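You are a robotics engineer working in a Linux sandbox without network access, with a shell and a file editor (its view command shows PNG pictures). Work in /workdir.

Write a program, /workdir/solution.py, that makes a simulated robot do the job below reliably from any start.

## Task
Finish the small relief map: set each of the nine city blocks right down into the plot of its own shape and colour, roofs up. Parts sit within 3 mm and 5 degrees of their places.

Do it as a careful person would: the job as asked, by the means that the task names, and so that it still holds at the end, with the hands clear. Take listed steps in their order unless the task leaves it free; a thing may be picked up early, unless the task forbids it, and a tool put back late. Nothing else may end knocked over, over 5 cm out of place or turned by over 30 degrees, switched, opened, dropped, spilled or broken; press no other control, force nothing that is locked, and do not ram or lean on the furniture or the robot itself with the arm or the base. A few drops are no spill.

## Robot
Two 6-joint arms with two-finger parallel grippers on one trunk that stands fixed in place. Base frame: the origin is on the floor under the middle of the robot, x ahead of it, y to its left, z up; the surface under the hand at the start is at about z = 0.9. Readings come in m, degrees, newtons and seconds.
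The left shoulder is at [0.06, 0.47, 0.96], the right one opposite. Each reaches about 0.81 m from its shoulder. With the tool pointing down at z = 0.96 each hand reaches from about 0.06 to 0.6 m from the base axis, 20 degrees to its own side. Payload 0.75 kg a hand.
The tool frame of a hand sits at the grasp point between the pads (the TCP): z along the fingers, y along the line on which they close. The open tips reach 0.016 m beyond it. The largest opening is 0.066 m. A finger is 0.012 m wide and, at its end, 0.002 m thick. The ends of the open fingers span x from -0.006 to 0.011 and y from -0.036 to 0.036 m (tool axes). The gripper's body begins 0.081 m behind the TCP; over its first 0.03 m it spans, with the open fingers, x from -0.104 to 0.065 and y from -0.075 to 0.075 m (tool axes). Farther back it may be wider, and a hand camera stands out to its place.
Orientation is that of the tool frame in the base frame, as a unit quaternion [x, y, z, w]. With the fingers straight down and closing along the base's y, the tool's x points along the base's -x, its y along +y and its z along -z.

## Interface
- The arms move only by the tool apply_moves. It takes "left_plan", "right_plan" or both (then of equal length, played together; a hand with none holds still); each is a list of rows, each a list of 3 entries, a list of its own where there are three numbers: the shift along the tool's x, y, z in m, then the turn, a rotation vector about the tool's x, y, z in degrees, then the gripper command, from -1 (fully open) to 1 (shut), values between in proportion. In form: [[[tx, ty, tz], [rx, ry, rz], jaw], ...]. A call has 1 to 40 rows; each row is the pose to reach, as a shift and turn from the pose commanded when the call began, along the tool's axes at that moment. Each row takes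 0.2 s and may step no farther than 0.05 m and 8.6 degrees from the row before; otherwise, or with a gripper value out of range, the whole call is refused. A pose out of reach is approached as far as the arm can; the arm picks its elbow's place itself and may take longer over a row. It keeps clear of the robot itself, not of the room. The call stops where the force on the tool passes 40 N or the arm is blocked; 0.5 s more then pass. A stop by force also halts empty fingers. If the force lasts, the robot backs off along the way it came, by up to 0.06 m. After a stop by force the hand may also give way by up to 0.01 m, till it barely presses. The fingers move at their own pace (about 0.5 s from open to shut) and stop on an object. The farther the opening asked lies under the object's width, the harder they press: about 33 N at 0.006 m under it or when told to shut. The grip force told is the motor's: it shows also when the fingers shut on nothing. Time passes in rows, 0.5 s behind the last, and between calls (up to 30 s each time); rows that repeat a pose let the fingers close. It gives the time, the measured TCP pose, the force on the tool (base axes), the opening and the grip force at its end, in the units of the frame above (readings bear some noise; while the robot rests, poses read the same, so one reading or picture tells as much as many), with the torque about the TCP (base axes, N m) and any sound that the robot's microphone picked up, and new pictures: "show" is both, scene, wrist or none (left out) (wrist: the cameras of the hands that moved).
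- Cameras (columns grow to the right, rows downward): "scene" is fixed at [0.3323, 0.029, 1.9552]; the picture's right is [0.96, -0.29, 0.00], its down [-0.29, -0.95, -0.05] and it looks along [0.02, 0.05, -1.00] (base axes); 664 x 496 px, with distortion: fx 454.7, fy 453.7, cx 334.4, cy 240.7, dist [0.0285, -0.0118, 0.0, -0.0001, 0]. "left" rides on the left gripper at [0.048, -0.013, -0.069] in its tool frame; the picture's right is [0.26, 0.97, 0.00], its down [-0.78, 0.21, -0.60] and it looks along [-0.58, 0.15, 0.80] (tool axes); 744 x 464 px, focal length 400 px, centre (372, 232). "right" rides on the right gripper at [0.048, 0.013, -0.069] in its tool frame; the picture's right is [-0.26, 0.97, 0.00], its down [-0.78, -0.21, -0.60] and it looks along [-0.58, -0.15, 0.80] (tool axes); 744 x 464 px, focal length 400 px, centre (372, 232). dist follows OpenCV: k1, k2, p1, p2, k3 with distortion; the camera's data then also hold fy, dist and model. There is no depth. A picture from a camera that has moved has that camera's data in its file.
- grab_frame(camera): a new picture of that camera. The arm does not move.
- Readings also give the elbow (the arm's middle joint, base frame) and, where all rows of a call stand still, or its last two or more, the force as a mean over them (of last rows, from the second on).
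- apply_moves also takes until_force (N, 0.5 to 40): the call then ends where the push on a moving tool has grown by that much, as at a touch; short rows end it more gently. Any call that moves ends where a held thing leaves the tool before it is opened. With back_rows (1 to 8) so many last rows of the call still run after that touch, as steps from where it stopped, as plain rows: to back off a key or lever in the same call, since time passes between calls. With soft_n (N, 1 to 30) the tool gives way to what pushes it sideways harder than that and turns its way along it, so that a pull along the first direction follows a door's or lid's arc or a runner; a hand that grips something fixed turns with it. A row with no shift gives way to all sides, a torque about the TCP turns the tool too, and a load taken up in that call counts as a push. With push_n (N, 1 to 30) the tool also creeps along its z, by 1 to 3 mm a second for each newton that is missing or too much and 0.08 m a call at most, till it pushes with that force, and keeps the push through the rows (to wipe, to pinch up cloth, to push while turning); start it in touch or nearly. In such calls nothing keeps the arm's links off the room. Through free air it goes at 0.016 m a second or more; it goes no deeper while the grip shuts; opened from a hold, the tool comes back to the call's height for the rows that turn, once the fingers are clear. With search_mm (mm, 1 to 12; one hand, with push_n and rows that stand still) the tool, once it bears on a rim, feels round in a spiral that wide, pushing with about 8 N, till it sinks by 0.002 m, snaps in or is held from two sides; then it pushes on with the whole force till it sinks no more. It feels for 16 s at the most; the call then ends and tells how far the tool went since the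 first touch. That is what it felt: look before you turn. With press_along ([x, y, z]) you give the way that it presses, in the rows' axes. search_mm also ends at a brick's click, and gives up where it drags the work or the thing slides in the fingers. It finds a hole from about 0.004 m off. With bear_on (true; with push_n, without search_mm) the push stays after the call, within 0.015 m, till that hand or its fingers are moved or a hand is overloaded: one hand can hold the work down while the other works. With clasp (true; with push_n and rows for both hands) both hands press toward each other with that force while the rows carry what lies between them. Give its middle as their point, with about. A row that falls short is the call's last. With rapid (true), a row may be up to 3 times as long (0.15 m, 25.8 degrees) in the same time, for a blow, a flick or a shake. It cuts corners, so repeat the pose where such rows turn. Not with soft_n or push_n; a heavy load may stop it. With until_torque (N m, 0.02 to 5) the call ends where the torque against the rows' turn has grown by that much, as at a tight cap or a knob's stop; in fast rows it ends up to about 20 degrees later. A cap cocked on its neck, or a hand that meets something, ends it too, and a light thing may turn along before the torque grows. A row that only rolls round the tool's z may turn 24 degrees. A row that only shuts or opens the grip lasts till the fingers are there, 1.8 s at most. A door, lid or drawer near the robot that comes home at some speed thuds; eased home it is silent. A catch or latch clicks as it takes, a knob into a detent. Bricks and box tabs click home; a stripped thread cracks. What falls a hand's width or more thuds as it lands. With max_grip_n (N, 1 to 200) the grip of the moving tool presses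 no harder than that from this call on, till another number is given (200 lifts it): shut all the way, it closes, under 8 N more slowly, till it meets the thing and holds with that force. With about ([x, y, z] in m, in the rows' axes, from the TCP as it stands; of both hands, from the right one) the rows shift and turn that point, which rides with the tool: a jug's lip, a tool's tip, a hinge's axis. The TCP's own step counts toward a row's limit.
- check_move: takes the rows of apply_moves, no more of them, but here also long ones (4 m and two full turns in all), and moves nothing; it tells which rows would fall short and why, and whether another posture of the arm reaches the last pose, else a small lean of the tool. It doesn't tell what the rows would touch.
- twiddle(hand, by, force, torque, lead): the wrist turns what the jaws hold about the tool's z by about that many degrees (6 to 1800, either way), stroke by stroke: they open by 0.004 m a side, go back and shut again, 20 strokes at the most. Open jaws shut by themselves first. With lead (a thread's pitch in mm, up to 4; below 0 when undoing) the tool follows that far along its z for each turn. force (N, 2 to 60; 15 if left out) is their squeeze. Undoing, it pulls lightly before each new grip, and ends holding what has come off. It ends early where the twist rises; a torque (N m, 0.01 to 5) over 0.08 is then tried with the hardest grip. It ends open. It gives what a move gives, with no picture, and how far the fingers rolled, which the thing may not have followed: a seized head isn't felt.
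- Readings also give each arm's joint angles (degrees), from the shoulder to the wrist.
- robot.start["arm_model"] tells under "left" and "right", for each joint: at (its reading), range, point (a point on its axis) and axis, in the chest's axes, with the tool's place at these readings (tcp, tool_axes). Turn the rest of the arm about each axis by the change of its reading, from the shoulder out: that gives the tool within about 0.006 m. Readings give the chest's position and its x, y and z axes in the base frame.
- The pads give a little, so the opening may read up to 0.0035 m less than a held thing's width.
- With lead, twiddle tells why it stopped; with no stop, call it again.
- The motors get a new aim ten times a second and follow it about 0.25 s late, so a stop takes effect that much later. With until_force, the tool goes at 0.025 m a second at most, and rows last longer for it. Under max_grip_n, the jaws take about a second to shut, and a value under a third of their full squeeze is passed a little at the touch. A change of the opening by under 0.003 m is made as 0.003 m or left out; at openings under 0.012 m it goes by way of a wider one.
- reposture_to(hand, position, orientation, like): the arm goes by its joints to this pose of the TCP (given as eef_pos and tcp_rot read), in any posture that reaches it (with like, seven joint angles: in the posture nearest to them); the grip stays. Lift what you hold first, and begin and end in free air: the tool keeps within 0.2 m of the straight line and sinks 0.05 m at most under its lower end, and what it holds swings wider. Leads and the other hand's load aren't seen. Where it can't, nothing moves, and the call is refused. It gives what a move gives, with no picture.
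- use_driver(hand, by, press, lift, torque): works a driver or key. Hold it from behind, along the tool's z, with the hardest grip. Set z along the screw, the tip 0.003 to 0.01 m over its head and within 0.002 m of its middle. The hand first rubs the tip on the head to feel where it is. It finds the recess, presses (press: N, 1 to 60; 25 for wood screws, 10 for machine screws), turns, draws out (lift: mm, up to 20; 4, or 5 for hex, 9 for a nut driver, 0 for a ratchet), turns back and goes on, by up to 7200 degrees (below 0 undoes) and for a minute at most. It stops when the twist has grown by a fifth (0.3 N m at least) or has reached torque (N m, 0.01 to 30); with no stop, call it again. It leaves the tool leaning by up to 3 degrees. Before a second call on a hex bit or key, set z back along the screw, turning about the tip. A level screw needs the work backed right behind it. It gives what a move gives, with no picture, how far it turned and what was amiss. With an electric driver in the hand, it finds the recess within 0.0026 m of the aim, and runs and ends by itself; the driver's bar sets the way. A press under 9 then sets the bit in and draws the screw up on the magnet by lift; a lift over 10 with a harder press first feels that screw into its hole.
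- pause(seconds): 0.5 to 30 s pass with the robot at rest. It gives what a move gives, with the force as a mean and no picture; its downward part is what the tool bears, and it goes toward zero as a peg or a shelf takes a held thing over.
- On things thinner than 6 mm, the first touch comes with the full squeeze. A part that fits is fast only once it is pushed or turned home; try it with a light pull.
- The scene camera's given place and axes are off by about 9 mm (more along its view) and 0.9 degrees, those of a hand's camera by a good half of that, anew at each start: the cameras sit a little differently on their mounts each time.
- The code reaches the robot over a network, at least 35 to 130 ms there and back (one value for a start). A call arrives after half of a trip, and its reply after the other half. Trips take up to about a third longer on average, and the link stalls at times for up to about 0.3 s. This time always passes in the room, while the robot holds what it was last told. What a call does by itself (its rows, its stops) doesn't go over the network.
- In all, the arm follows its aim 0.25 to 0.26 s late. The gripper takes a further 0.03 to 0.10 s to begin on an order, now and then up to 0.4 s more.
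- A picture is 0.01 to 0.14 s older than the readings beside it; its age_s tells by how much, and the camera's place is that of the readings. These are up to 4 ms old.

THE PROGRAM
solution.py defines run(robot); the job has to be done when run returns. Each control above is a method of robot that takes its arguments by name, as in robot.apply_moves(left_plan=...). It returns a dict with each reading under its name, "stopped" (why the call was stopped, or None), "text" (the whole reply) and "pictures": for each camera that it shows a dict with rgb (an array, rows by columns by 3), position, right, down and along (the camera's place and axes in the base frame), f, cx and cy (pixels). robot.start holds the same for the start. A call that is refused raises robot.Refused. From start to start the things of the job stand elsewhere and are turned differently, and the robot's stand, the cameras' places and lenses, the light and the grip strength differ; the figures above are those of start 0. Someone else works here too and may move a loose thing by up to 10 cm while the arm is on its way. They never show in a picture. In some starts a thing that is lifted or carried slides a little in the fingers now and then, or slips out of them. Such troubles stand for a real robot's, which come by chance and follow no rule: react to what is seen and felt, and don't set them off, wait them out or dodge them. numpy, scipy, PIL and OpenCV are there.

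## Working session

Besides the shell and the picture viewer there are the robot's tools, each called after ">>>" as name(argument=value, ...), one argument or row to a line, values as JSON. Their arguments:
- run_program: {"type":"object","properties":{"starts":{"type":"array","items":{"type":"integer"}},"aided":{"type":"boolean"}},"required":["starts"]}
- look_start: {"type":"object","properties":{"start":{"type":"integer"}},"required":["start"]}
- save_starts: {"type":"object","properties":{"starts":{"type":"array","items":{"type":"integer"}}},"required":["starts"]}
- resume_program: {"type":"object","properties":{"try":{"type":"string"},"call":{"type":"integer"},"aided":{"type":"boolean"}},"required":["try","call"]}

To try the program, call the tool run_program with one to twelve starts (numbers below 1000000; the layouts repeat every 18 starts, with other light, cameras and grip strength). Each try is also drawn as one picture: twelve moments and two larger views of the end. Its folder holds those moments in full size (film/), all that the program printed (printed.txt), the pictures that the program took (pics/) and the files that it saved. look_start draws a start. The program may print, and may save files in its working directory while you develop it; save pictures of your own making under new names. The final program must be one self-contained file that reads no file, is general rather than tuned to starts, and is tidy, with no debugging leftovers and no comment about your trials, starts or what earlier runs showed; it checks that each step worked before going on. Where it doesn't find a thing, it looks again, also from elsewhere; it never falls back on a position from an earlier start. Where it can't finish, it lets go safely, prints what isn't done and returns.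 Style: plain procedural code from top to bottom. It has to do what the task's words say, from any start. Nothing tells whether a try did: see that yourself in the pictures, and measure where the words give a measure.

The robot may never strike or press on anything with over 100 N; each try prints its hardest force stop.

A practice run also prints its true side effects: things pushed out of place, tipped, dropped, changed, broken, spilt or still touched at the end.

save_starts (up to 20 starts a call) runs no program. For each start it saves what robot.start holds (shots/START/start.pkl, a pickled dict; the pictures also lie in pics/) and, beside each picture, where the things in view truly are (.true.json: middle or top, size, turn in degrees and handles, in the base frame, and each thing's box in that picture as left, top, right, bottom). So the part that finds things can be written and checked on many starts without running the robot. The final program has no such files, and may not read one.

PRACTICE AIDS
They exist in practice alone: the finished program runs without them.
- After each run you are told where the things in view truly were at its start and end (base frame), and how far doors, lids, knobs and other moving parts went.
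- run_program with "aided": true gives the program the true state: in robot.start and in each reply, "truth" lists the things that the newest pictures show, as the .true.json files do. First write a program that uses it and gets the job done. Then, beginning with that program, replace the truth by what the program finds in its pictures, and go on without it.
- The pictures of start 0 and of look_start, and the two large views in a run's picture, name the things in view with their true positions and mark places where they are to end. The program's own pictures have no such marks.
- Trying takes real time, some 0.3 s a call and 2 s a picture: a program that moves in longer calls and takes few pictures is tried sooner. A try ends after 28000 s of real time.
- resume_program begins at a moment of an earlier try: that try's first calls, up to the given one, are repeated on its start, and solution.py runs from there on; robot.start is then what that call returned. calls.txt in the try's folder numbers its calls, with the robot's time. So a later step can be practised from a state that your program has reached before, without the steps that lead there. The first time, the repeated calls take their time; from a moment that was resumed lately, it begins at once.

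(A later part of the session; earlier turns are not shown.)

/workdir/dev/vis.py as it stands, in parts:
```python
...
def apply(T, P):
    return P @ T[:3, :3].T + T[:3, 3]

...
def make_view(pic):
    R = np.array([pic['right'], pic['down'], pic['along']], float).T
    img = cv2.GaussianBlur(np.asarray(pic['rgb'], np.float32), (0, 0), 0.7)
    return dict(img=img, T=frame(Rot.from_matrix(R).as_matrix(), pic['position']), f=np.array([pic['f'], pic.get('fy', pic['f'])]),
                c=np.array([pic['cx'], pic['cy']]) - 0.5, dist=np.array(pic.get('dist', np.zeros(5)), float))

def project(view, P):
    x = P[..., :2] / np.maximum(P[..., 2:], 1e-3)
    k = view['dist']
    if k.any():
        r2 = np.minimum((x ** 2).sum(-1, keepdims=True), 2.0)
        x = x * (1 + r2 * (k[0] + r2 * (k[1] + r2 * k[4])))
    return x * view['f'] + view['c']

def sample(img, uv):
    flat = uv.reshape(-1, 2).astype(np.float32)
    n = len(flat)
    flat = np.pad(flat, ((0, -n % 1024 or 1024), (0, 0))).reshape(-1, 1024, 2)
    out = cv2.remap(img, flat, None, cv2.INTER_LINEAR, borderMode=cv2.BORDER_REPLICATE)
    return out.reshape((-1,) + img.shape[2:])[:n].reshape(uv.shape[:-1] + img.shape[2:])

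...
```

View /workdir/dev/m.png

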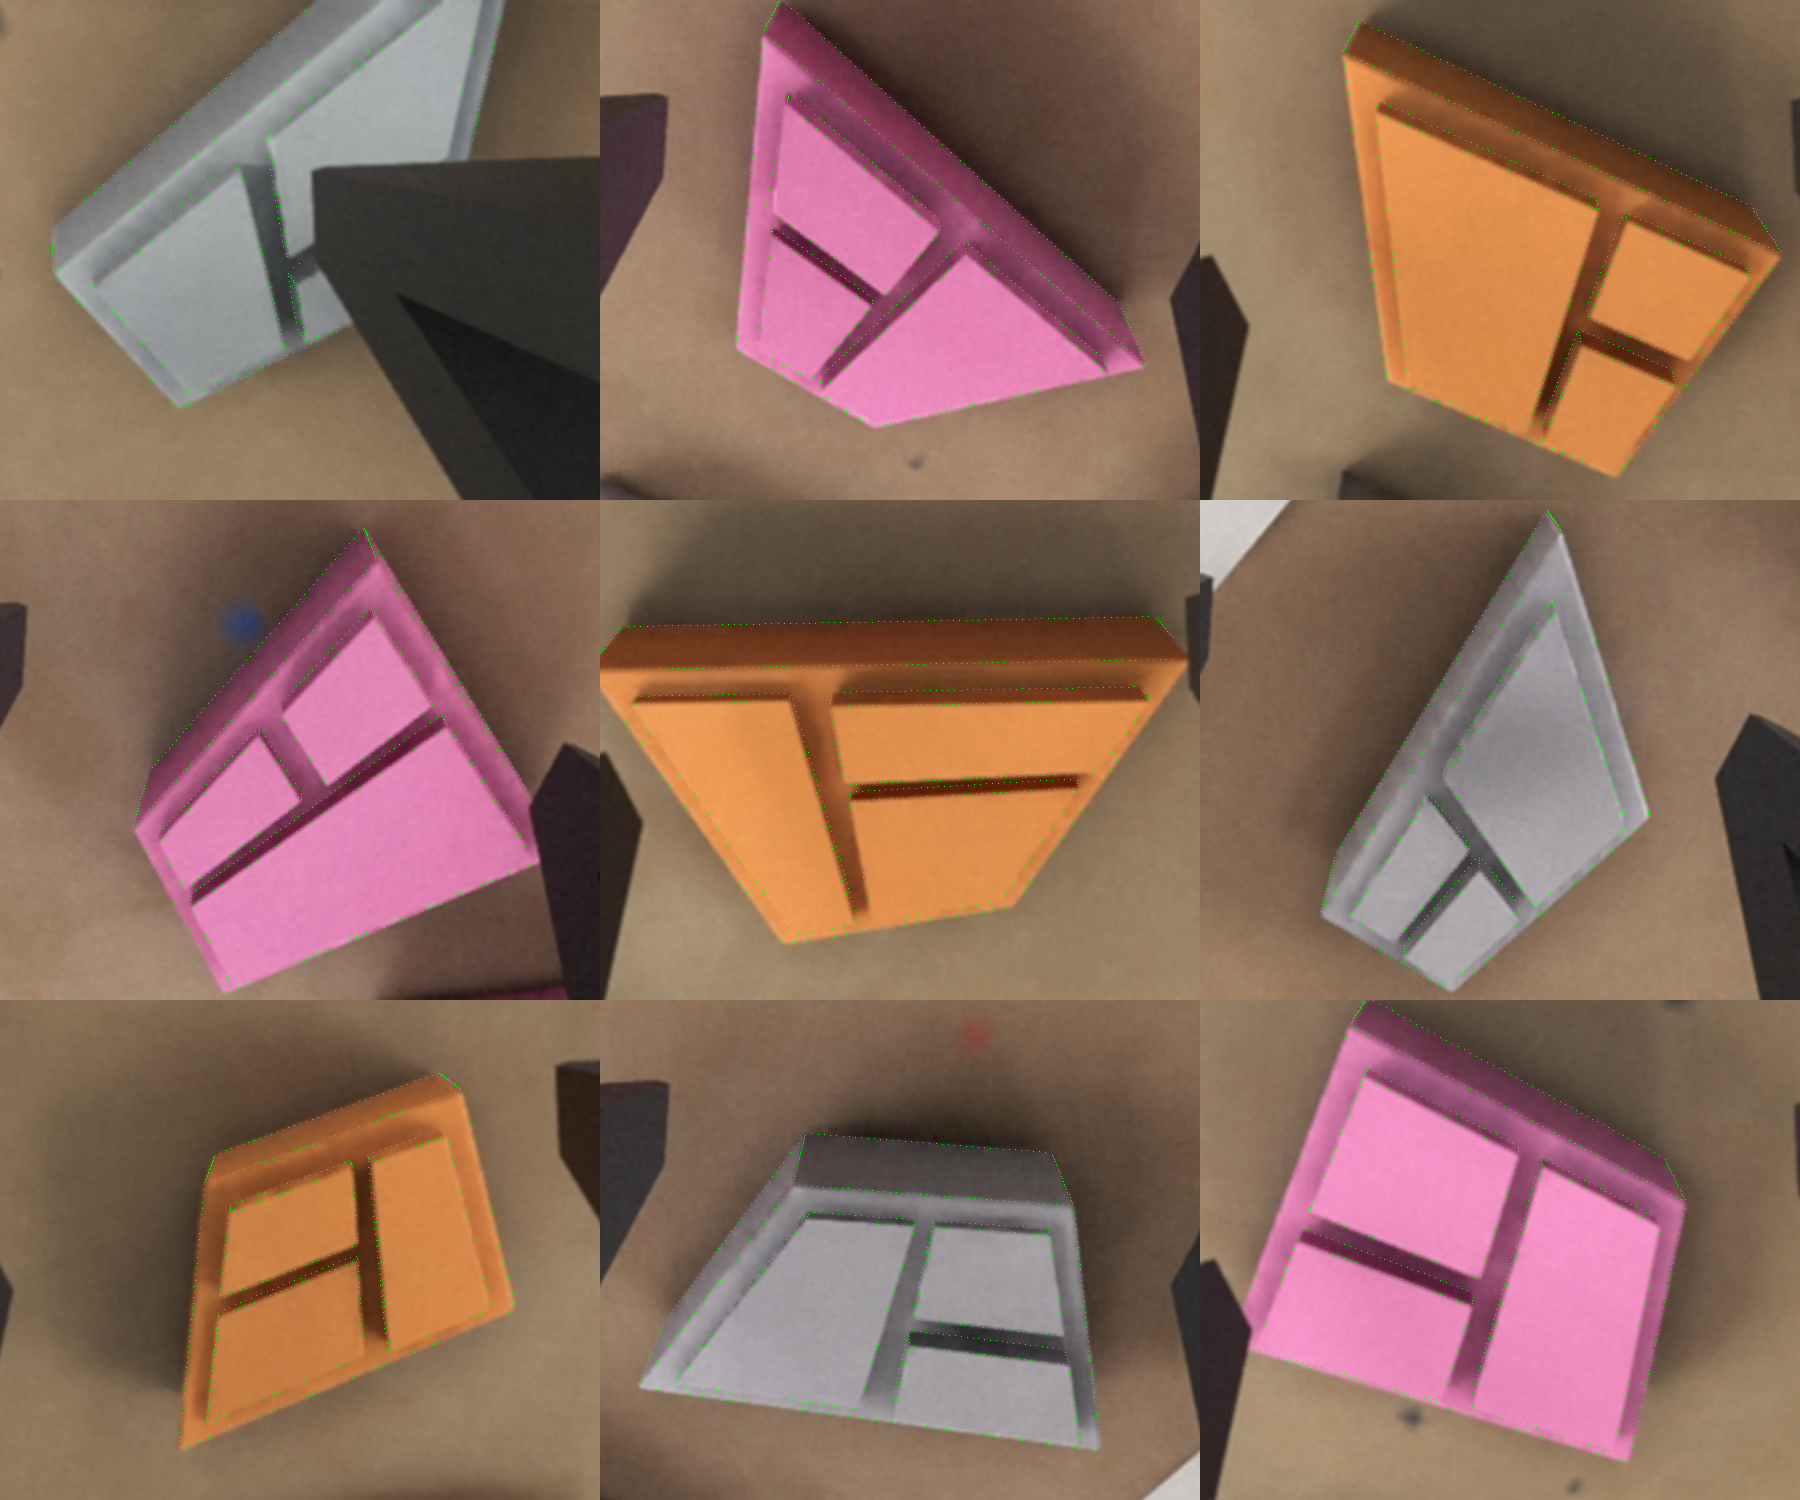

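```bash
cd /workdir; cat > dev/t.py <<'E'
import pickle,sys,json; sys.path.insert(0,'dev')
from vis import *
np.set_printoptions(precision=2,suppress=True,linewidth=200)
for s in range(18):
    st=pickle.load(open(f'shots/{s}/start.pkl','rb')); tr=json.load(open(f'shots/{s}/pics/000_scene.true.json'))
    if s==0: print(st.keys(), st['pictures']['scene'].keys(), tr if isinstance(tr,dict) and len(str(tr))<600 else str(tr)[:900])
E
python dev/t.py; ls shots/0 shots/0/pics; cat runs/004_start2/calls.txt | head -20
```

```text
dict_keys(['stopped', 'text', 'time_s', 'left_eef_pos', 'left_tcp_rot', 'left_ft_force', 'left_torque', 'left_width', 'left_finger_force', 'left_joint angles', 'left_elbow', 'right_eef_pos', 'right_tcp_rot', 'right_ft_force', 'right_torque', 'right_width', 'right_finger_force', 'right_joint angles', 'right_elbow', 'chest position', 'chest axes', 'pictures', 'arm_model']) dict_keys(['position', 'right', 'down', 'along', 'f', 'cx', 'cy', 'fy', 'dist', 'model', 'age_s', 'rgb']) {'time_s': 0.0, 'things': [{'name': 'small map board', 'centre': [0.404, 0.025, 0.909], 'size': [0.216, 0.176, 0.019], 'yaw': -92.0, 'tilt': 0, 'foot_top_z': [0.9, 0.919], 'box': [318, 204, 415, 313]}, {'name': 'orange city block', 'centre': [0.437, -0.279, 0.912], 'size': [0.058, 0.04, 0.023], 'yaw': 114.0, 'tilt': 0, 'foot_top_z': [0.9, 0.923], 'box': [404, 373, 434, 398]}, {'name': 'grey city block', 'centre': [0.497, 0.231, 0.913], 'size': [0.082, 0.046, 0.025], 'yaw': 135.0, 'tilt': 0, 'foot_top_z': [0.9, 0.925], 'box': [366, 145, 400, 174]}, {'name': 'pink city block', 'centre': [0.34, -0.189, 0.912], 'size': [0.073, 0.054, 0.023], 'yaw': -170.0, 'tilt': 0, 'foot_top_z': [0.9, 0.923], 'box': [347, 342, 385, 374]}, {'name': 'pink city block', 'centre': [0.304, 0.298, 0.912],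 'size': [0.059, 0.068, 0.025], 'yaw': 26.0, 'tilt': 0, 'foot_top_z': [0.9, 0.925], 'box': [272, 146, 309, 178
shots/0:
pics
start.pkl

shots/0/pics:
000_left.json
000_left.png
000_left.true.json
000_right.json
000_right.png
000_right.true.json
000_scene.json
000_scene.png
000_scene.true.json
1 4.6 s apply_moves
2 6.0 s apply_moves
3 10.5 s apply_moves
4 11.9 s apply_moves
5 14.7 s apply_moves
6 16.5 s apply_moves
7 18.5 s apply_moves
8 20.5 s apply_moves
9 22.7 s apply_moves
10 26.1 s apply_moves
11 27.8 s apply_moves
12 31.0 s apply_moves
13 34.8 s apply_moves
14 38.6 s apply_moves
15 40.6 s apply_moves
16 43.2 s apply_moves
17 47.8 s apply_moves
18 51.8 s apply_moves
19 55.6 s apply_moves
20 57.6 s apply_moves
```

```bash
cd /workdir; cat > dev/t.py <<'E'
import pickle,sys,json; sys.path.insert(0,'dev')
from vis import *
np.set_printoptions(precision=2,suppress=True,linewidth=200)
def ch(c): c=np.log(c+4); return np.r_[c[0]-c[1],c[2]-c[1],c[1]]
for s in range(18):
    st=pickle.load(open(f'shots/{s}/start.pkl','rb')); tr=json.load(open(f'shots/{s}/pics/000_scene.true.json'))['things']
    im=st['pictures']['scene']['rgb'].astype(float); o={}
    for t in tr:
        l,tp,r,b=t['box']; 
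        if 'board' in t['name']:
            p=im[tp:b,l:r].reshape(-1,3); p=p[p.min(1)>np.percentile(p.min(1),85)]; o['w']=[ch(np.median(p,0))]
            p=im[max(tp-30,0):b+30,max(l-10,0):r+30].reshape(-1,3); c=np.log(p+4); p=p[(c[:,0]-c[:,2]>0.2)&(c[:,1]>c[:,2])]; o['t']=[ch(np.median(p,0))]
        elif 'block' in t['name']:
            x,y=(l+r)//2,(tp+b)//2; p=im[y-4:y+5,x-4:x+5].reshape(-1,3); o.setdefault(t['name'][0],[]).append(ch(np.percentile(p,70,axis=0)))
    w=o['w'][0]; print(s,w,*[k+str(np.median(o[k],0)-w) for k in 'tgpo' if k in o])
obs=pickle.load(open('dev/blkobs.pkl','rb')); R={}
for o in obs:
    v=make_view(o['pic']); g=np.mgrid[-10:11:2,-10:11:2,22:23].reshape(3,-1).T/1000
    R.setdefault((o['run'],o['h'],'gpopogogp'[o['b']]),[]).append(ch(np.percentile(sample(v['img'],project(v,apply(o['T'],g))),70,axis=0)))
for k in sorted(R): print(k,np.median(R[k],0),np.std(R[k],0))
plots,half,_=pickle.load(open('dev/board1.pkl','rb')); X=pickle.load(open('dev/blk1.pkl','rb'))
print((plots*1000).round(1).reshape(9,8).tolist())
for b in range(9):
    c=(plots[b].max(0)+plots[b].min(0))*500
    print([ [round(X[b][2+j],1)]+(X[b][5+8*j:13+8*j].reshape(4,2)+c).round(1).ravel().tolist() for j in range(3)])
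E
python dev/t.py | sed 's/np.float64//g'
```

```text
0 [-0.06  0.02  5.53] t[ 0.16 -0.16 -0.61] g[-0.03  0.08 -0.28] p[ 0.48  0.36 -0.48] o[ 0.37 -0.43 -0.35]
1 [-0.03  0.01  5.53] t[ 0.16 -0.23 -0.58] g[-0.02  0.01 -0.28] p[ 0.49  0.3  -0.47] o[ 0.35 -0.48 -0.29]
2 [-0.02  0.01  5.43] t[ 0.17 -0.22 -0.66] g[-0.02  0.02 -0.32] p[ 0.51  0.31 -0.45] o[ 0.41 -0.53 -0.38]
3 [0.02 0.   5.43] t[ 0.18 -0.23 -0.62] g[-0.02  0.01 -0.26] p[ 0.51  0.3  -0.46] o[ 0.42 -0.55 -0.38]
4 [0.   0.   5.55] t[ 0.21 -0.21 -0.67] g[ 0.02  0.04 -0.27] p[ 0.5   0.33 -0.5 ] o[ 0.42 -0.52 -0.42]
5 [ 0.02 -0.02  5.52] t[ 0.2  -0.26 -0.52] g[ 0.02 -0.02 -0.16] p[ 0.35  0.23 -0.36] o[ 0.25 -0.38 -0.26]
6 [ 0.   -0.04  5.55] t[ 0.22 -0.25 -0.57] g[ 0.05 -0.01 -0.27] p[ 0.44  0.27 -0.44] o[ 0.37 -0.47 -0.37]
7 [ 0.07 -0.06  5.48] t[ 0.2  -0.25 -0.62] g[ 0.01  0.01 -0.27] p[ 0.47  0.29 -0.47] o[ 0.35 -0.49 -0.35]
8 [0.   0.01 5.45] t[ 0.18 -0.22 -0.61] g[-0.02  0.01 -0.29] p[ 0.51  0.3  -0.48] o[ 0.42 -0.53 -0.35]
9 [0.   0.   5.56] t[ 0.15 -0.19 -0.57] g[-0.03  0.04 -0.24] p[ 0.47  0.32 -0.5 ] o[ 0.35 -0.46 -0.35]
10 [-0.01  0.02  5.47] t[ 0.17 -0.22 -0.52] g[-0.01  0.02 -0.24] p[ 0.41  0.28 -0.4 ] o[ 0.28 -0.4  -0.28]
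11 [ 0.04 -0.03  5.52] t[ 0.2  -0.23 -0.61] g[ 0.02  0.01 -0.28] p[ 0.46  0.29 -0.46] o[ 0.33 -0.44 -0.33]
12 [ 0.06 -0.02  5.33] t[ 0.19 -0.22 -0.66] g[-0.01  0.01 -0.27] p[ 0.54  0.32 -0.55] o[ 0.43 -0.57 -0.34]
13 [0.02 0.   5.49] t[ 0.18 -0.23 -0.63] g[ 0.    0.01 -0.32] p[ 0.51  0.3  -0.52] o[ 0.39 -0.5  -0.35]
14 [ 0.04 -0.04  5.38] t[ 0.18 -0.24 -0.58] g[-0.    0.01 -0.27] p[ 0.52  0.3  -0.48] o[ 0.39 -0.49 -0.33]
15 [0.03 0.   5.49] t[ 0.18 -0.24 -0.59] g[-0.01  0.01 -0.28] p[ 0.51  0.29 -0.55] o[ 0.4  -0.49 -0.41]
16 [-0.03  0.01  5.51] t[ 0.17 -0.25 -0.63] g[-0.02  0.01 -0.31] p[ 0.49  0.3  -0.5 ] o[ 0.4  -0.49 -0.4 ]
17 [ 0.06 -0.06  5.42] t[ 0.18 -0.25 -0.57] g[-0.01  0.   -0.24] p[ 0.48  0.29 -0.44] o[ 0.36 -0.49 -0.3 ]
('004_start11', 'left', 'g') [0.03 0.02 5.16] [0.   0.   0.06]
('004_start11', 'left', 'p') [0.52 0.31 4.92] [0.02 0.01 0.06]
('004_start11', 'right', 'g') [-0.01  0.01  5.19] [0.   0.   0.27]
('004_start11', 'right', 'o') [ 0.43 -0.56  5.05] [0.03 0.04 0.07]
('004_start11', 'right', 'p') [0.52 0.31 4.93] [0.02 0.01 0.05]
('004_start2', 'right', 'g') [-0.03  0.04  5.19] [0.04 0.02 0.41]
('004_start2', 'right', 'o') [ 0.41 -0.54  5.02] [0.07 0.11 0.26]
('004_start2', 'right', 'p') [0.5  0.33 4.97] [0.01 0.   0.06]
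('004_start3', 'right', 'g') [-0.02 -0.    5.13] [0.04 0.04 0.41]
('004_start3', 'right', 'o') [ 0.44 -0.59  4.97] [0.01 0.01 0.04]
('004_start3', 'right', 'p') [0.51 0.29 4.92] [0.01 0.   0.06]
[[-96.1, 43.6, -53.8, 36.5, -24.3, 76.1, -96.1, 76.0], [-44.3, 35.6, 39.1, 28.8, 15.4, 76.0, -14.0, 76.1], [48.7, 28.0, 96.1, 24.5, 96.1, 76.0, 24.7, 76.0], [-96.1, -33.5, -35.7, -26.6, -55.2, 28.4, -96.1, 35.2], [-27.3, -25.6, 13.6, -21.2, 39.0, 20.5, -46.1, 27.4], [23.9, -20.1, 96.1, -12.4, 96.1, 16.2, 48.3, 19.7], [-96.1, -76.0, -58.6, -76.1, -37.4, -35.1, -96.1, -41.8], [-49.3, -76.1, 33.8, -76.1, 13.5, -29.5, -27.4, -33.9], [42.8, -76.1, 96.1, -76.1, 96.1, -20.7, 22.1, -28.6]]
[[(22.6), -91.7, 47.3, -76.5, 44.7, -67.0, 71.6, -91.8, 71.6], [(23.6), -73.6, 44.2, -55.7, 41.3, -48.3, 51.2, -69.9, 53.2], [(21.1), -68.8, 55.9, -46.0, 54.4, -33.2, 71.6, -62.3, 71.5]]
[[(24.9), -36.1, 39.3, -2.3, 36.5, 0.5, 71.6, -11.3, 72.4], [(24.8), 3.2, 36.1, 31.4, 33.8, 25.6, 48.3, 2.9, 49.9], [(23.0), 2.9, 53.5, 22.4, 52.4, 12.8, 71.7, 2.6, 71.7]]
[[(22.2), 51.5, 32.1, 74.1, 30.2, 65.3, 71.8, 31.6, 71.8], [(22.8), 77.3, 30.1, 91.8, 29.0, 91.9, 50.2, 73.7, 50.9], [(21.4), 73.0, 55.0, 91.8, 54.5, 91.8, 71.7, 70.1, 71.8]]
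[[(24.1), -91.9, -28.6, -61.8, -25.2, -71.8, 26.7, -91.8, 30.1], [(24.2), -57.8, -24.7, -41.7, -22.8, -48.2, -4.6, -62.2, -5.1], [(22.8), -63.3, 0.2, -49.9, 0.3, -58.5, 24.5, -69.1, 26.2]]
[[(21.4), -24.3, -20.9, -13.4, -19.7, -17.7, 20.7, -39.7, 22.5], [(21.5), -10.5, -19.4, 11.0, -17.0, 23.2, 2.9, -11.3, 4.1], [(23.5), -11.5, 8.1, 25.3, 6.4, 31.7, 16.8, -11.9, 20.3]]
[[(24.2), 32.3, -14.7, 61.1, -11.6, 70.6, 13.6, 50.5, 15.1], [(21.7), 66.0, -11.0, 91.5, -8.3, 91.6, 0.6, 69.5, -0.3], [(24.1), 70.2, 2.1, 91.6, 2.7, 91.6, 12.1, 73.8, 13.4]]
[[(22.7), -91.7, -71.7, -81.5, -71.8, -76.1, -43.9, -91.8, -45.7], [(22.0), -79.0, -71.8, -61.2, -71.6, -55.2, -60.0, -76.6, -61.2], [(20.3), -75.8, -58.4, -53.5, -56.8, -45.1, -40.3, -72.3, -43.5]]
[[(22.4), -41.9, -71.8, -11.8, -71.7, -9.3, -36.6, -24.4, -38.3], [(24.4), -6.1, -71.7, 26.9, -71.5, 19.7, -55.0, -6.2, -55.9], [(22.2), -6.2, -52.2, 17.9, -51.2, 10.4, -34.3, -6.4, -36.3]]
[[(21.6), 45.7, -71.7, 65.3, -71.6, 55.5, -29.4, 28.5, -32.3], [(22.1), 69.0, -71.7, 91.7, -71.7, 91.7, -50.7, 65.2, -52.2], [(22.6), 64.3, -48.0, 91.7, -46.0, 91.7, -25.5, 60.6, -28.8]]
```

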